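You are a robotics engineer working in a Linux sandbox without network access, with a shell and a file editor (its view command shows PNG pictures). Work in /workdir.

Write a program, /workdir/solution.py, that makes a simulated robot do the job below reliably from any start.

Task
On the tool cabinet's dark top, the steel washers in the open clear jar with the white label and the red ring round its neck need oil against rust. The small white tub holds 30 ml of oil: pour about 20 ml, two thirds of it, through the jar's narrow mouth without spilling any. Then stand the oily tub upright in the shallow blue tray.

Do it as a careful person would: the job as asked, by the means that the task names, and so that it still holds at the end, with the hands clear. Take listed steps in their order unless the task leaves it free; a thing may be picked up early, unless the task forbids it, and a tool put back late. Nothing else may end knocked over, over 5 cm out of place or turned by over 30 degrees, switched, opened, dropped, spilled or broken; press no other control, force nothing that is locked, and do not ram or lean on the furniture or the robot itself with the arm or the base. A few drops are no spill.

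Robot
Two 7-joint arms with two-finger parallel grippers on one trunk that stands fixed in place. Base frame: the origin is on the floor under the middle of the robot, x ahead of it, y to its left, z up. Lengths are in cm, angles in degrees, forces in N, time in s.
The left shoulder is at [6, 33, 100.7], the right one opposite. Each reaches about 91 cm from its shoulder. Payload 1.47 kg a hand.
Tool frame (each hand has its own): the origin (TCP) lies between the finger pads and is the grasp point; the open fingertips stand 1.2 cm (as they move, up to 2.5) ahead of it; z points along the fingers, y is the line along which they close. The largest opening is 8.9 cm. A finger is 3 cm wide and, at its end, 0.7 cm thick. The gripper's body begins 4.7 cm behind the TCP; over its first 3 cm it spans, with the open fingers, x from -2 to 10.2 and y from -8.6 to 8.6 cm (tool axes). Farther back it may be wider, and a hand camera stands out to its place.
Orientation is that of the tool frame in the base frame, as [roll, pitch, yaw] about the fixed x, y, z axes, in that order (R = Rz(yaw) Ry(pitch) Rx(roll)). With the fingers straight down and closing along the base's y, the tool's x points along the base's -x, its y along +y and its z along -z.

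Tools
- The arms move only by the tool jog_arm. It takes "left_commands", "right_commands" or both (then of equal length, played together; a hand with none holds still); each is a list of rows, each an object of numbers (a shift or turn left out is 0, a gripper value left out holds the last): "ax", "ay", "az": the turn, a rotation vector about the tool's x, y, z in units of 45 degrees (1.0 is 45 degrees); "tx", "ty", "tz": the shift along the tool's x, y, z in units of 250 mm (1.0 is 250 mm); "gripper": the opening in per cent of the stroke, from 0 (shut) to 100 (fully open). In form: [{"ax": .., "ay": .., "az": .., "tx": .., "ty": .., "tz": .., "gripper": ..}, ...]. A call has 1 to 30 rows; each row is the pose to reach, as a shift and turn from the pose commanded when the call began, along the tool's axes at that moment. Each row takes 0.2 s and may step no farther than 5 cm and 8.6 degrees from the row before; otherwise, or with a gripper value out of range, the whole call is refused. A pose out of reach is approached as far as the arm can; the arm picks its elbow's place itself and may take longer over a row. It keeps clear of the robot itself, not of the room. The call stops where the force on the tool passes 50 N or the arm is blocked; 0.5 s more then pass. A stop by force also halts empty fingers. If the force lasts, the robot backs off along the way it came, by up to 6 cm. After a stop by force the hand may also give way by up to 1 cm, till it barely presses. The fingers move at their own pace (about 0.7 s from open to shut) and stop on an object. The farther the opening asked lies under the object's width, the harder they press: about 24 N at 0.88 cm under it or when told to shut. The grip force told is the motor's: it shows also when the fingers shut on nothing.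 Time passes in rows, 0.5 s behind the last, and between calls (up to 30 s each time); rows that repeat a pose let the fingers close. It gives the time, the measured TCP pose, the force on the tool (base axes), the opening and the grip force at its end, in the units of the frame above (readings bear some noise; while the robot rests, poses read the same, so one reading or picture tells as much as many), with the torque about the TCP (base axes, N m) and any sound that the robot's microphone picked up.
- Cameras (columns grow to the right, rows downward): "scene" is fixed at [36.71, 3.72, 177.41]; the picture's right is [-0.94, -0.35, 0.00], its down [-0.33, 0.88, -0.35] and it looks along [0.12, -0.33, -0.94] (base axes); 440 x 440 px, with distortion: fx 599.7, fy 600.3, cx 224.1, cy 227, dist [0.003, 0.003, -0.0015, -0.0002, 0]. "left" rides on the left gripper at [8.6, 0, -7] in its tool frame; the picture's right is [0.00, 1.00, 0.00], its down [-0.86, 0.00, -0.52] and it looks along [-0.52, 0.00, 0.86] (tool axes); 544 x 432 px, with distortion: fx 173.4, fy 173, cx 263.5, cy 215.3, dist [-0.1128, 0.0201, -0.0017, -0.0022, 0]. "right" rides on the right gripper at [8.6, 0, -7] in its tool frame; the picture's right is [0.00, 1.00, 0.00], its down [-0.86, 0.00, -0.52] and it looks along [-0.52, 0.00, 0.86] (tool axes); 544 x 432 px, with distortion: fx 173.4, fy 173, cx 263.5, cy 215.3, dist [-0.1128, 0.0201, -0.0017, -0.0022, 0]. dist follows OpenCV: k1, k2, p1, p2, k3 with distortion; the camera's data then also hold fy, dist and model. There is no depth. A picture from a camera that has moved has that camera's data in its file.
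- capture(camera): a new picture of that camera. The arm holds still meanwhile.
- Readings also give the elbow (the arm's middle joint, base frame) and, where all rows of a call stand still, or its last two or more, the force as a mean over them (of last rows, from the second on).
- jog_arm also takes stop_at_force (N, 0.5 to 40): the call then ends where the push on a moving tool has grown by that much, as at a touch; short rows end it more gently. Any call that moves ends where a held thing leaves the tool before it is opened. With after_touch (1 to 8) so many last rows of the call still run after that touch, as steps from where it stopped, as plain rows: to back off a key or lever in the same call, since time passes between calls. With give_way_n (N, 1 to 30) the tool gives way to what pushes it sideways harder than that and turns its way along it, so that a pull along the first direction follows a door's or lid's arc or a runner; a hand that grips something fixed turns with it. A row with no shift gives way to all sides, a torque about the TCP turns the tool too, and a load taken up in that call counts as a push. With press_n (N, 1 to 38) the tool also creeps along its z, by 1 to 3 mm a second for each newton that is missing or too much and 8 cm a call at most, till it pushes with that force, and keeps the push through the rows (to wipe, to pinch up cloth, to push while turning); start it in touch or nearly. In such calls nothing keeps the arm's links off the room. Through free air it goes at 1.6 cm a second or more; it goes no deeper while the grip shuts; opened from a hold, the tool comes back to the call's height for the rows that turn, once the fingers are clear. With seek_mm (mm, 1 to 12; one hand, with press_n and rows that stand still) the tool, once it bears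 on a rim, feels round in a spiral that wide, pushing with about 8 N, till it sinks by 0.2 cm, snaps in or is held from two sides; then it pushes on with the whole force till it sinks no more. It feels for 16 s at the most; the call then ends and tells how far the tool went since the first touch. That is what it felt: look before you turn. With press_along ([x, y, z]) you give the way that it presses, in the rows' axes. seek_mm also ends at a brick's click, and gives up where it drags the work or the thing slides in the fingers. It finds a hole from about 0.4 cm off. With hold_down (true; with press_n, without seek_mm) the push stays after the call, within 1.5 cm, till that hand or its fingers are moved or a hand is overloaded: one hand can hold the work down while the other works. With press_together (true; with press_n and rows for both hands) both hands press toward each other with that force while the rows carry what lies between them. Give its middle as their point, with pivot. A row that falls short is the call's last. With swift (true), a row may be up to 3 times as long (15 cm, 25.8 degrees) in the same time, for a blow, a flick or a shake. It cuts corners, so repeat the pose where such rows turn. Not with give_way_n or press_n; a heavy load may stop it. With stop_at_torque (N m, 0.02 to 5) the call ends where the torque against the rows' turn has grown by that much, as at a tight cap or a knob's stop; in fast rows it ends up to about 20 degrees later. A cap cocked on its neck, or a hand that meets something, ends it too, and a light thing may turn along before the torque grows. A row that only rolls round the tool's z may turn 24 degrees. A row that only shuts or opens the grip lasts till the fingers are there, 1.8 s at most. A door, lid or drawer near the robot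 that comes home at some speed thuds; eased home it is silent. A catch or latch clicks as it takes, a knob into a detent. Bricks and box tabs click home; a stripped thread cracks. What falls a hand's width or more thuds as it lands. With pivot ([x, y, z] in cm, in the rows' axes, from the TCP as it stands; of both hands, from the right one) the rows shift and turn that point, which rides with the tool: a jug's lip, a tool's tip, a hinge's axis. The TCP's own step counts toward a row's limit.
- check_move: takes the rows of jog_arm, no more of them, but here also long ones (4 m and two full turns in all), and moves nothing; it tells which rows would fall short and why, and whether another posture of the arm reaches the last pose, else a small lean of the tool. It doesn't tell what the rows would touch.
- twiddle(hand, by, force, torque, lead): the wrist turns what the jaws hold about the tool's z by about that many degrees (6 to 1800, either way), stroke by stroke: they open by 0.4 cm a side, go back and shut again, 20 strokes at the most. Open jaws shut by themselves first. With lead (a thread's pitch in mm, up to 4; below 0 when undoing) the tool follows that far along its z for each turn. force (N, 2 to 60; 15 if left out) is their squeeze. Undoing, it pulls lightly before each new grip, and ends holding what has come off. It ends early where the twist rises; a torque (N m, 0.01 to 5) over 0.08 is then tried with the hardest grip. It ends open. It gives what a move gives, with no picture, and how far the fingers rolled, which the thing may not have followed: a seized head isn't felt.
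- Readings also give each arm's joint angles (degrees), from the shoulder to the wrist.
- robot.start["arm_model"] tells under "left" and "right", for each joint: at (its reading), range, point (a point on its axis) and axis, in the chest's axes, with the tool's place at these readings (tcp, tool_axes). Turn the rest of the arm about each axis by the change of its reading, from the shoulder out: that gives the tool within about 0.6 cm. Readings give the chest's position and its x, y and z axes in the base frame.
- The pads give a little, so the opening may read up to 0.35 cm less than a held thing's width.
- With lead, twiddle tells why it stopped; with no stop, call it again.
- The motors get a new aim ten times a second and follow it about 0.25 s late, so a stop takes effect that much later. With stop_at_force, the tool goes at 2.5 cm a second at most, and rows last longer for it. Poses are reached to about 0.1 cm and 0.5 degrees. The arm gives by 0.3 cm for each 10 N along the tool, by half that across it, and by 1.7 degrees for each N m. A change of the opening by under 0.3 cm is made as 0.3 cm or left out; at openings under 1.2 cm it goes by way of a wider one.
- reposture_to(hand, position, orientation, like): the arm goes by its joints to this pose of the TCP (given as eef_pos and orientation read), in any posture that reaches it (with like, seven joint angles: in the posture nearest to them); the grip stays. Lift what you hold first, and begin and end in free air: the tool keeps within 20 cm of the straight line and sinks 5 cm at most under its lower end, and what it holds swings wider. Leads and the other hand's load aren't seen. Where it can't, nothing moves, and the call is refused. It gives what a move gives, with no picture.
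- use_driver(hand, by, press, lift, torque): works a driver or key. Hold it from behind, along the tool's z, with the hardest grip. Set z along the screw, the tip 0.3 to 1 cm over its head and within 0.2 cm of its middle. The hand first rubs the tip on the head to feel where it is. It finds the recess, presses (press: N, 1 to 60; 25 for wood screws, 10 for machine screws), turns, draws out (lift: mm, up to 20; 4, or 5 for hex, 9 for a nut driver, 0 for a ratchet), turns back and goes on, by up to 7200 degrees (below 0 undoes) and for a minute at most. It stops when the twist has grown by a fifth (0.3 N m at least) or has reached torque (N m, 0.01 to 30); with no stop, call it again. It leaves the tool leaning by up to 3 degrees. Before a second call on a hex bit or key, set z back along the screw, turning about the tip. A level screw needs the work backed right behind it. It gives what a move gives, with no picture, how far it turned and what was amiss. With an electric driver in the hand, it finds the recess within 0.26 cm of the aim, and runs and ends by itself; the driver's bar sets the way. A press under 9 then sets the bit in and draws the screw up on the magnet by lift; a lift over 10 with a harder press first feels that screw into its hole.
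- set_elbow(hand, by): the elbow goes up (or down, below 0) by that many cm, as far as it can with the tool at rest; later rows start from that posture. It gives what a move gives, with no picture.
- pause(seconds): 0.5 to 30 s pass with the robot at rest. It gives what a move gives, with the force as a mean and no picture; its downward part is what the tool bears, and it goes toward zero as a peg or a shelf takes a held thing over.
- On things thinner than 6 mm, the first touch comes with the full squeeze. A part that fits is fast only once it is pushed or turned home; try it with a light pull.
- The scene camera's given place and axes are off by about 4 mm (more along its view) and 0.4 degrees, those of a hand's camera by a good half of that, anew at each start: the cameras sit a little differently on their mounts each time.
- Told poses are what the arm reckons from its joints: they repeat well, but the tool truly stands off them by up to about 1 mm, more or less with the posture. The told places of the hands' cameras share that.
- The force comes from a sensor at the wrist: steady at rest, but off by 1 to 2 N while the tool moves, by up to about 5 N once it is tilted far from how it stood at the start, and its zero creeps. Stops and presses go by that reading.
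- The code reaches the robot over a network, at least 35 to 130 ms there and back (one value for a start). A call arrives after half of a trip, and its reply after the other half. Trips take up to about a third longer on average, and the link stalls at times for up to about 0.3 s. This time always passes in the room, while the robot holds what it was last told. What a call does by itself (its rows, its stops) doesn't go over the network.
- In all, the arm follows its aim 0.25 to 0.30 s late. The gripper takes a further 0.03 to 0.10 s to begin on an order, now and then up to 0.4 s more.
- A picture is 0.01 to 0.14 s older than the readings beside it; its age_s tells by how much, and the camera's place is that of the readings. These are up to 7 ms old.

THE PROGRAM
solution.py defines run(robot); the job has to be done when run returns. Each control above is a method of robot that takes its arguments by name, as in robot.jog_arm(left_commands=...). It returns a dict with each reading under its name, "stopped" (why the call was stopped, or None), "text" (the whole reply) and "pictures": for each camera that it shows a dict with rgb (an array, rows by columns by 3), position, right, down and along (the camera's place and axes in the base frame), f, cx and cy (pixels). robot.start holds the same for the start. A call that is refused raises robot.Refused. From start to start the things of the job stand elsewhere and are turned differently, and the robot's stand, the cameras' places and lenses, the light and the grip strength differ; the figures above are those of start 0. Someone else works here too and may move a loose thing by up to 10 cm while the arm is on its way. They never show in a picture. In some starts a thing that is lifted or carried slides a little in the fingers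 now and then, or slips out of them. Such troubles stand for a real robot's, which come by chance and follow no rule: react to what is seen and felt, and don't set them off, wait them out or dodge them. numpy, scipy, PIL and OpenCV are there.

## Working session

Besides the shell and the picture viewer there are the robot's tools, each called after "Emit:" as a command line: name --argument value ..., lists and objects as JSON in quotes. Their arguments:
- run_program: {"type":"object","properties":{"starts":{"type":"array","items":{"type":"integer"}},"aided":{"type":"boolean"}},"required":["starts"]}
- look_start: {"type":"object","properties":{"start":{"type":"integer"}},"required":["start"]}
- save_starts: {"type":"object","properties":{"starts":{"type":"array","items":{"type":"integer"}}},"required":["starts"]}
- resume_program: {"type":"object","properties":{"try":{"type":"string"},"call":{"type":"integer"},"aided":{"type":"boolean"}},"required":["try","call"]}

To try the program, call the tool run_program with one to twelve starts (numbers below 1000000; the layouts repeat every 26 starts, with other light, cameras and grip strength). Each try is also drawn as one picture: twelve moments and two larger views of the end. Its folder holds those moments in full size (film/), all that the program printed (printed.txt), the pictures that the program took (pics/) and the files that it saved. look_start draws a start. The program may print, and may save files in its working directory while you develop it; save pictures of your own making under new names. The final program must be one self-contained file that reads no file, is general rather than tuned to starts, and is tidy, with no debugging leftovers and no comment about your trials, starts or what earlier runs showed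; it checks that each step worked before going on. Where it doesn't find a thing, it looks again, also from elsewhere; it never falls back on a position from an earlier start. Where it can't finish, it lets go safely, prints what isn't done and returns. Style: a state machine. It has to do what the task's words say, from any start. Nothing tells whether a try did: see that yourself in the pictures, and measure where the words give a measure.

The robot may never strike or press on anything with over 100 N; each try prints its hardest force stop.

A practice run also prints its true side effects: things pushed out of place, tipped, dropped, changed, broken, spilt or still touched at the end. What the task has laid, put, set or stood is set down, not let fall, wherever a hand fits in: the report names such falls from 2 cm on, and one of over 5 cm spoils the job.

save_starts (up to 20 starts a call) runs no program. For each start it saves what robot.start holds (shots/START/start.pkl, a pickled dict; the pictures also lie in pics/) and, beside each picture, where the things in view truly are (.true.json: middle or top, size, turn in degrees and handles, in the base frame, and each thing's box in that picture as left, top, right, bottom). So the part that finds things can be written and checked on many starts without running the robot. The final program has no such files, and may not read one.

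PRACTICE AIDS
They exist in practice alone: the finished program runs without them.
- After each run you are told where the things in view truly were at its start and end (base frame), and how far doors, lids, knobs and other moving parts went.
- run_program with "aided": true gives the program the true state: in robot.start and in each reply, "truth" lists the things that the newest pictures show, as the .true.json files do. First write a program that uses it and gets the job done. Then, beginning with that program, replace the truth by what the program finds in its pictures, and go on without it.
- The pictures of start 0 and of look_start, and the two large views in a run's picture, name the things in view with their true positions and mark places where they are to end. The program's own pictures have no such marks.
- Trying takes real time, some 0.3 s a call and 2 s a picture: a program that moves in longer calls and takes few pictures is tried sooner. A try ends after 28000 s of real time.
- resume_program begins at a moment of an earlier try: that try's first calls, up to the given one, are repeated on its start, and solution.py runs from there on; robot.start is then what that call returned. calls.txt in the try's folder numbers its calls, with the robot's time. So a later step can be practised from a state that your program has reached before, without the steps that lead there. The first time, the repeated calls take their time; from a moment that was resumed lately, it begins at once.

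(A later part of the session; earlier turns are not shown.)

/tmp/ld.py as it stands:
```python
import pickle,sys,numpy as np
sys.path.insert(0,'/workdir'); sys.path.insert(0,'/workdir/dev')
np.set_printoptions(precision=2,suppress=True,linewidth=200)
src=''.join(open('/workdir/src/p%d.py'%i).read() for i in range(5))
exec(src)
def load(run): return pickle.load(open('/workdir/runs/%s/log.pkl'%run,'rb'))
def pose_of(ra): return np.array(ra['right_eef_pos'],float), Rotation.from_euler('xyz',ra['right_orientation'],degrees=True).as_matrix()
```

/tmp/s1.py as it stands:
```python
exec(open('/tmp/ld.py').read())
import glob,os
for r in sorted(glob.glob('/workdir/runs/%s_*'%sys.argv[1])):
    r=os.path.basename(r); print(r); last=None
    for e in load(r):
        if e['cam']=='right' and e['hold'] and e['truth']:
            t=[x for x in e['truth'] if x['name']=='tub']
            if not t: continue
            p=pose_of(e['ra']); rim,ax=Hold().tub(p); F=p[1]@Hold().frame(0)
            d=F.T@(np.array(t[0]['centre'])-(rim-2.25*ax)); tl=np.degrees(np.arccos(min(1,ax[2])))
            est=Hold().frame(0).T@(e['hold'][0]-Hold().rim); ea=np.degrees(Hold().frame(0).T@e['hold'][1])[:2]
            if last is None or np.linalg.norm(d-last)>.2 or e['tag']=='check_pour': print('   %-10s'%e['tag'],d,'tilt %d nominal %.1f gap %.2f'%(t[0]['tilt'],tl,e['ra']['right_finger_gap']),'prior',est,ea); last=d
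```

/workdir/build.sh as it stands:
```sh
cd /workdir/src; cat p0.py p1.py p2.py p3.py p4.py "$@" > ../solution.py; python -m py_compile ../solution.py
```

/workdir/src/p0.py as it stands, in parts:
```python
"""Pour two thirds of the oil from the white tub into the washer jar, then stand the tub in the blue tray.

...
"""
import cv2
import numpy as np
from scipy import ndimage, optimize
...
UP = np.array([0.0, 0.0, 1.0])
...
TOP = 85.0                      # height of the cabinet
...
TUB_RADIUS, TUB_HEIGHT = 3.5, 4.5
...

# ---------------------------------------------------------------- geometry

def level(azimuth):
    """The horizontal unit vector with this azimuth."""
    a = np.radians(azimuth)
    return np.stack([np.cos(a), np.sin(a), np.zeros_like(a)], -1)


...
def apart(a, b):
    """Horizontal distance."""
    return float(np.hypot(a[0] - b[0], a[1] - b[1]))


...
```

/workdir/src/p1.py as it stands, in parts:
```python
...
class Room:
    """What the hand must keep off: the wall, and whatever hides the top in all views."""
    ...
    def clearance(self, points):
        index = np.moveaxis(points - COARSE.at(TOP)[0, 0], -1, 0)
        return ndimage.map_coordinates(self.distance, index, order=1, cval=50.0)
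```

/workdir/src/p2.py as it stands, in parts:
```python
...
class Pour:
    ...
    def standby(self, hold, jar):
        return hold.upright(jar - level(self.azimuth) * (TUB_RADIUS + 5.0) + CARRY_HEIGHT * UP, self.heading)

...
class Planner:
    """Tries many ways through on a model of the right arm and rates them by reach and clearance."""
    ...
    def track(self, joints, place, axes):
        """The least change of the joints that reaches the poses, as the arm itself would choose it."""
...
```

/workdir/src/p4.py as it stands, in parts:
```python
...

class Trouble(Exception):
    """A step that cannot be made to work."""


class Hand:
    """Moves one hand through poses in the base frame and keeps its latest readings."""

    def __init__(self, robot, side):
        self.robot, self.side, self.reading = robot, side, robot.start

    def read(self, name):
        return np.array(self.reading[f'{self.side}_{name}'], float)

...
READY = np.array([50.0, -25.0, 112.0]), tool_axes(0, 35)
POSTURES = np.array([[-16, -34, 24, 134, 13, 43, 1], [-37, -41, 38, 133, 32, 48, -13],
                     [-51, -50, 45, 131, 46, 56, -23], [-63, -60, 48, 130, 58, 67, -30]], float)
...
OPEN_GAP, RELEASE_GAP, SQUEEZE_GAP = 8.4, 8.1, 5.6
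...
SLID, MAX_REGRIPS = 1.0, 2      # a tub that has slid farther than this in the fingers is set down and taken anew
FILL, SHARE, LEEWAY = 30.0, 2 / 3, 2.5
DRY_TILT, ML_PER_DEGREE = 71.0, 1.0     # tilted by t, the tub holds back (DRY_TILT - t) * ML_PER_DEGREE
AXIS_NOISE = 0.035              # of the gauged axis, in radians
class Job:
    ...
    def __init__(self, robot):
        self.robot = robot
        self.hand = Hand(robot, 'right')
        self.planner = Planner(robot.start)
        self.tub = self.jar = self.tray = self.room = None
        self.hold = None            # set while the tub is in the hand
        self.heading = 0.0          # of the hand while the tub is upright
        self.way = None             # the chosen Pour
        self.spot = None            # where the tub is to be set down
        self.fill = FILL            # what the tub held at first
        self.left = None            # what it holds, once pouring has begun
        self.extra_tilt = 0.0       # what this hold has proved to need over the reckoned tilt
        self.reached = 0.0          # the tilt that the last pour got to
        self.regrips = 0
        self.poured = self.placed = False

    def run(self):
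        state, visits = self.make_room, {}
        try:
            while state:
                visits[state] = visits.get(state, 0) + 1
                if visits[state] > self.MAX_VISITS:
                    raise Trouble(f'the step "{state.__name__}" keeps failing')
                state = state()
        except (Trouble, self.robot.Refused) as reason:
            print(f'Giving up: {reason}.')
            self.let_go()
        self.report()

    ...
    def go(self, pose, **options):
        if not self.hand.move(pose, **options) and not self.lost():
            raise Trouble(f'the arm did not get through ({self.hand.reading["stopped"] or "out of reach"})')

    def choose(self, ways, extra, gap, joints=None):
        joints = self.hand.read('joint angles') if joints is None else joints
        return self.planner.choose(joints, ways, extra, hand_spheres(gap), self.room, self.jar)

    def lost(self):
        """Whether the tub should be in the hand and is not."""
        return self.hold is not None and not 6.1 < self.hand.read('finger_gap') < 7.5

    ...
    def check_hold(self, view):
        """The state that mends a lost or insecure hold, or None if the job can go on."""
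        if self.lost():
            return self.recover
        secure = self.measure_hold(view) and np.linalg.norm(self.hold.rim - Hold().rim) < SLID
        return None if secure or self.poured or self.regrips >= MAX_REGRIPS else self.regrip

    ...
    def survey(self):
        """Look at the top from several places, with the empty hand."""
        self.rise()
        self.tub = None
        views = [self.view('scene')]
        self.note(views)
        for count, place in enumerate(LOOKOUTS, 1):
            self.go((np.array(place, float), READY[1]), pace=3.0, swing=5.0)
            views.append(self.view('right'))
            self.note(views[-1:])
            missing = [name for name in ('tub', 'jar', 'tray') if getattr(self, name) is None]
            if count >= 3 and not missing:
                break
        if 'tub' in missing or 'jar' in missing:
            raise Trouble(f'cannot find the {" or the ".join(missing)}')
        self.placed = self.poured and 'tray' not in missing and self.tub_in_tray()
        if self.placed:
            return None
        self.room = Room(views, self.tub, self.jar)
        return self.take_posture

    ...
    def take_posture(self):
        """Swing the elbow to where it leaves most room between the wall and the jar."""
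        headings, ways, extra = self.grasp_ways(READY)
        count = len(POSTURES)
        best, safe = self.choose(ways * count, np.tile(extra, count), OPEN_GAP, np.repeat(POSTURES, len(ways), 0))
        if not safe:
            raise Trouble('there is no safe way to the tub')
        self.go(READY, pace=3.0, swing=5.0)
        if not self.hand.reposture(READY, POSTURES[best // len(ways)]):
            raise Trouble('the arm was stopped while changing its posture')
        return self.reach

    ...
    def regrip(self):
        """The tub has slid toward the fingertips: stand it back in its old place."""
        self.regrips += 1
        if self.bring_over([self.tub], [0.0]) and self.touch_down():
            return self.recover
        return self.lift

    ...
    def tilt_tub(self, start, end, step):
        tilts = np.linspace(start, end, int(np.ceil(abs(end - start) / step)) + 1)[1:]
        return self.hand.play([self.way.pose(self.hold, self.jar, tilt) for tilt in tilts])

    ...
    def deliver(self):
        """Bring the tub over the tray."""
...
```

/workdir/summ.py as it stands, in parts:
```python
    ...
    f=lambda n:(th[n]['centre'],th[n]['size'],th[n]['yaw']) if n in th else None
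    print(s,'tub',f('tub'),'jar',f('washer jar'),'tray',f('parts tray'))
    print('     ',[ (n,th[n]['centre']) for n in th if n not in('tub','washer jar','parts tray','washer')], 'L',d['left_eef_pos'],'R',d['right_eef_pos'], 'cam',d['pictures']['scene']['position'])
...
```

View /tmp/m.png

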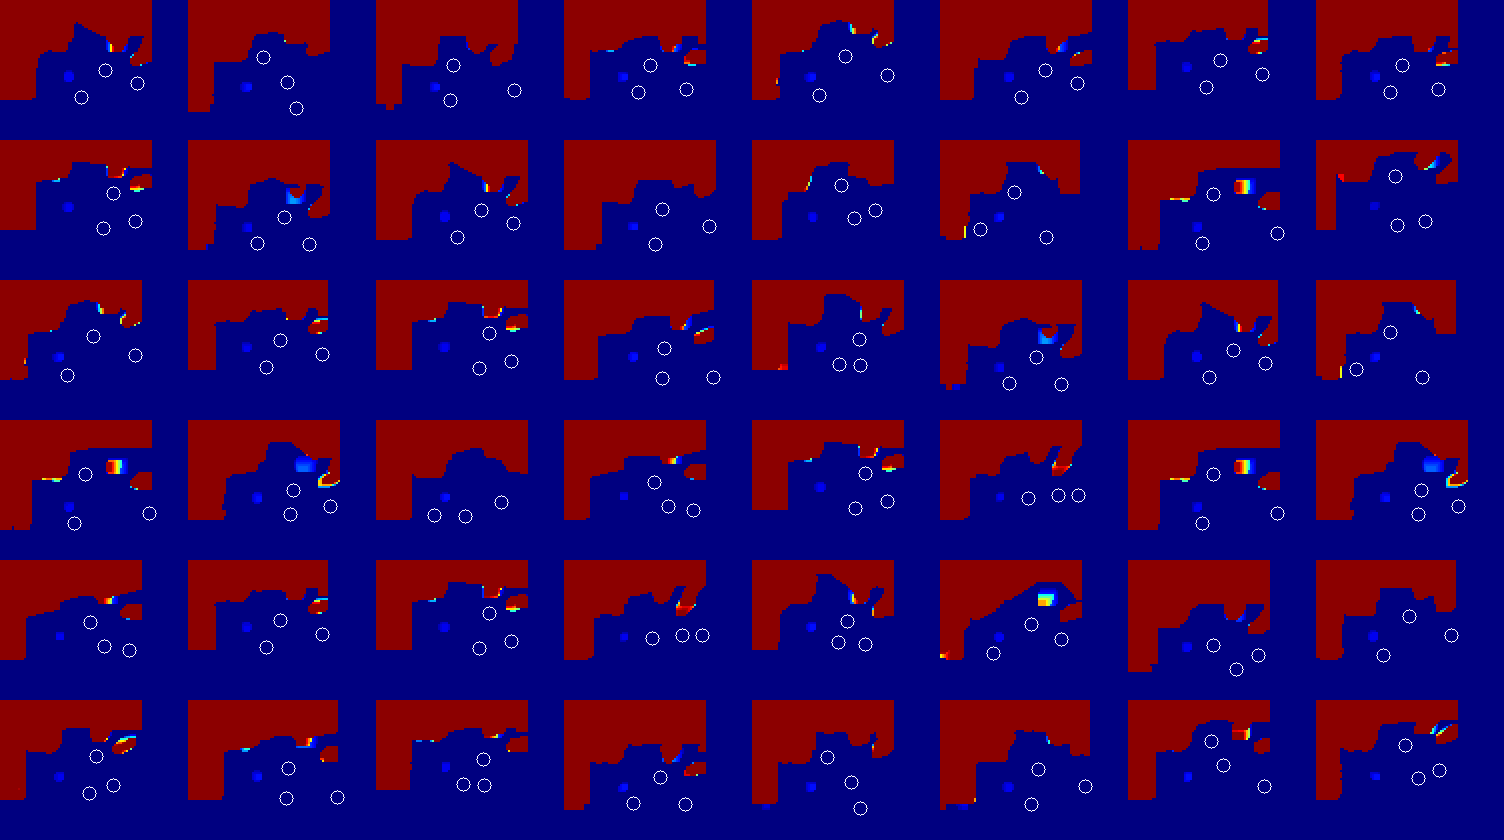

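```bash
cd /workdir; python - <<'E'
s=open('/workdir/src/p4.py').read()
a=s.index("class Trouble"); b=s.index("class Hand")
tr=s[a:b]; s=s[:a]+s[b:]
s=s.replace("if count >= 3 and not missing:","if count >= 3 and not missing and self.room is None:")
s=s.replace('''"""Look at the top from several places, with the empty hand."""''','''"""Look at the top from several places with the empty hand; from all of them if it is not the first time."""''')
s=s.replace("""        if not safe:
            raise Trouble('there is no safe way to the tub')
""","""        if not safe:
            if self.visits[self.survey] > 1:
                raise Trouble('there is no safe way to the tub')
            return self.survey
""")
s=s.replace("""        state, visits = self.make_room, {}
""","""        state = self.make_room
""").replace("""                visits[state] = visits.get(state, 0) + 1
                if visits[state] > self.MAX_VISITS:""","""                self.visits[state] += 1
                if self.visits[state] > self.MAX_VISITS:""")
s=s.replace("        self.regrips = 0\n","        self.visits = Counter()\n").replace("        self.regrips += 1\n","").replace("self.regrips >= MAX_REGRIPS","self.visits[self.regrip] >= MAX_REGRIPS")
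s=s.replace("and self.room is None:","and self.visits[self.survey] == 1:")
open('/workdir/src/p4.py','w').write(s)
s=open('/workdir/src/p0.py').read()
s=s.replace("import cv2\n","from collections import Counter\n\nimport cv2\n")
s=s.replace("# ---------------------------------------------------------------- geometry",tr+"# ---------------------------------------------------------------- geometry")
open('/workdir/src/p0.py','w').write(s)
E
cat > /tmp/st.py <<'E'
exec(open('/tmp/ld.py').read())
from multiprocessing import Pool
RM=pickle.load(open('/tmp/rooms.pkl','rb')); START=pickle.load(open('/workdir/shots/11/start.pkl','rb'))
class Rb: start=START
class FH(Hand):
    def __init__(s,P): s.P=P; s.p=READY; s.q=P.track(P.track(POSTURES[1:2],READY[0][None],READY[1][None]),READY[0][None],READY[1][None]); s.reading={'stopped':None}
    pose=property(lambda s:s.p)
    def read(s,n): return s.q[0] if n=='joint angles' else 6.8
    def play(s,poses,**o):
        for p in poses[::2]+poses[-1:]: s.q=s.P.track(s.q,p[0][None],p[1][None]); s.p=p
        return True
    def reposture(s,p,like): s.q=np.array([like]); return s.play([p,p,p])
    def grip(s,g): pass
    def wait(s,t): pass
class FJ(Job):
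    def choose(s,ways,extra,gap,joints=None):
        rec=[]; om=Planner.margins
        s.planner.margins=lambda *a:(rec.append(om(s.planner,*a)),rec[-1])[1]
        b,safe=super().choose(ways,extra,gap,joints)
        s.last={k:round(float(np.min([x[k][b] for x in rec])),1) for k in rec[0]}
        return b,safe
    def view(s,c): return None
    def note(s,v): return {'tub','jar','tray'}
    def check_hold(s,v): return None
def one(seed):
    rng=np.random.default_rng(seed); r,wall,dist,T=RM[seed%len(RM)]
    room=Room.__new__(Room); room.wall,room.distance=wall,dist
    P={k:np.r_[T[n][:2],TOP] for k,n in (('tub','tub'),('jar','washer jar'),('tray','parts tray'))}; d=T['top tool cabinet drawer']
    k=['tub','jar','tray'][seed//len(RM)%3]; rad=dict(tub=3.5,jar=3,tray=7)
    for _ in range(200):
        p=P[k]+level(rng.uniform(0,360))*rng.uniform(4,10)
        if p[0]>d[0]-11+rad[k] and p[1]>d[1]-31+rad[k] and room.clearance((p+2*UP)[None])[0]>rad[k] and all(apart(p,P[o])>rad[k]+rad[o]+1.5 for o in P if o!=k): break
    else: return
    P[k]=p; J=FJ(Rb); J.hand=FH(J.planner); J.room=room; J.tub,J.jar,J.tray=P['tub'],P['jar'],np.r_[P['tray'],90]; J.visits[J.survey]=2
    try:
        st=J.take_posture; n=0
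        while st!=J.aim and n<20: st=st(); n+=1
        J.tilt_tub(33,61,2); J.tilt_tub(61,33,2); J.go(J.way.standby(J.hold,J.jar)); J.deliver()
    except Trouble as e: return r,k,str(e),{k:v[:2].round() for k,v in P.items()},{k:v for k,v in J.last.items() if v<=0}
    return 'ok'
O=Pool(2).map(one,range(int(sys.argv[1])),1)
print(sum(o=='ok' for o in O),len(O))
for o in O:
    if o and o!='ok': print(*o)
E
time OMP_NUM_THREADS=1 python /tmp/st.py 288
```

```text
282 288
022_start9 tub there is no safe way to the tub {'tub': array([ 74., -36.]), 'jar': array([ 67., -28.]), 'tray': array([ 65., -13.])} {'jar': -0.6}
023_start9 tub there is no safe way to the tub {'tub': array([ 70., -36.]), 'jar': array([ 67., -28.]), 'tray': array([ 65., -13.])} {'jar': -0.5}
021_start15 jar there is no safe way to pour {'tub': array([ 56., -22.]), 'jar': array([69., 11.]), 'tray': array([78., -6.])} {'clutter': -2.1}
022_start15 jar there is no safe way to pour {'tub': array([ 56., -22.]), 'jar': array([59., 18.]), 'tray': array([78., -6.])} {'clutter': -2.3}
022_start23 tub there is no safe way to pour {'tub': array([ 66., -28.]), 'jar': array([ 61., -21.]), 'tray': array([ 73., -14.])} {'wall': -4.5}
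022_start9 tub there is no safe way to the tub {'tub': array([ 73., -35.]), 'jar': array([ 67., -28.]), 'tray': array([ 65., -13.])} {'jar': -1.5}
real	2m53.421s
user	5m41.089s
sys	0m0.384s
```

```bash
cd /workdir; python - <<'E'
s=open('/workdir/src/p4.py').read()
s=s.replace("DRY_TILT, ML_PER_DEGREE = 71.0, 1.0","DRY_TILT, ML_PER_DEGREE = 71.8, 1.0")
s=s.replace("not 6.1 < self.hand.read('finger_gap') < 7.5","not SQUEEZE_GAP + 0.3 < self.hand.read('finger_gap') < 2 * TUB_RADIUS + 0.5")
open('/workdir/src/p4.py','w').write(s)
E
sh build.sh dev_tail.py; python /tmp/s1.py 024 | grep -v check_pour | head -60
```

```text
024_start50
   lift       [ 0.1   0.01 -0.06] tilt 0 nominal 0.1 gap 6.87 prior [0. 0. 0.] [0. 0.]
024_start51
   lift       [ 0.18 -0.   -0.12] tilt 0 nominal 0.2 gap 6.93 prior [0. 0. 0.] [0. 0.]
024_start52
   lift       [-0.2   0.02 -0.05] tilt 0 nominal 0.0 gap 6.64 prior [0. 0. 0.] [0. 0.]
024_start54
   lift       [ 0.01  0.   -0.01] tilt 0 nominal 0.4 gap 6.65 prior [0. 0. 0.] [0. 0.]
024_start55
   lift       [-0.21  0.03 -0.06] tilt 0 nominal 0.2 gap 6.76 prior [0. 0. 0.] [0. 0.]
024_start58
   lift       [-0.29  0.07 -0.08] tilt 0 nominal 0.0 gap 6.97 prior [0. 0. 0.] [0. 0.]
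   aim        [-0.45  0.33 -0.32] tilt 30 nominal 32.9 gap 6.73 prior [-0.15  0.33 -0.46] [0. 0.]
024_start59
   lift       [-0.09  0.11 -0.68] tilt 1 nominal 0.2 gap 6.92 prior [0. 0. 0.] [0. 0.]
   set_down   [-0.18  0.23 -0.64] tilt 4 nominal 0.5 gap 6.80 prior [ 0.12  0.05 -0.4 ] [ 0.38 -0.24]
024_start60
   lift       [ 0.1   0.02 -0.06] tilt 0 nominal 0.1 gap 6.96 prior [0. 0. 0.] [0. 0.]
   carry      [-0.12  0.02 -0.17] tilt 3 nominal 0.3 gap 6.88 prior [0.19 0.22 0.11] [0. 0.]
024_start62
   lift       [-0.15  0.03 -0.09] tilt 0 nominal 0.0 gap 6.84 prior [0. 0. 0.] [0. 0.]
024_start63
024_start64
   lift       [-0.2  -0.02 -0.02] tilt 0 nominal 0.4 gap 6.69 prior [0. 0. 0.] [0. 0.]
024_start65
   lift       [ 0.11 -0.07 -0.02] tilt 0 nominal 0.2 gap 6.80 prior [0. 0. 0.] [0. 0.]
   set_down   [ 0.23 -0.16 -0.06] tilt 0 nominal 0.4 gap 6.80 prior [ 0.12 -0.04  0.41] [0.01 0.01]
```

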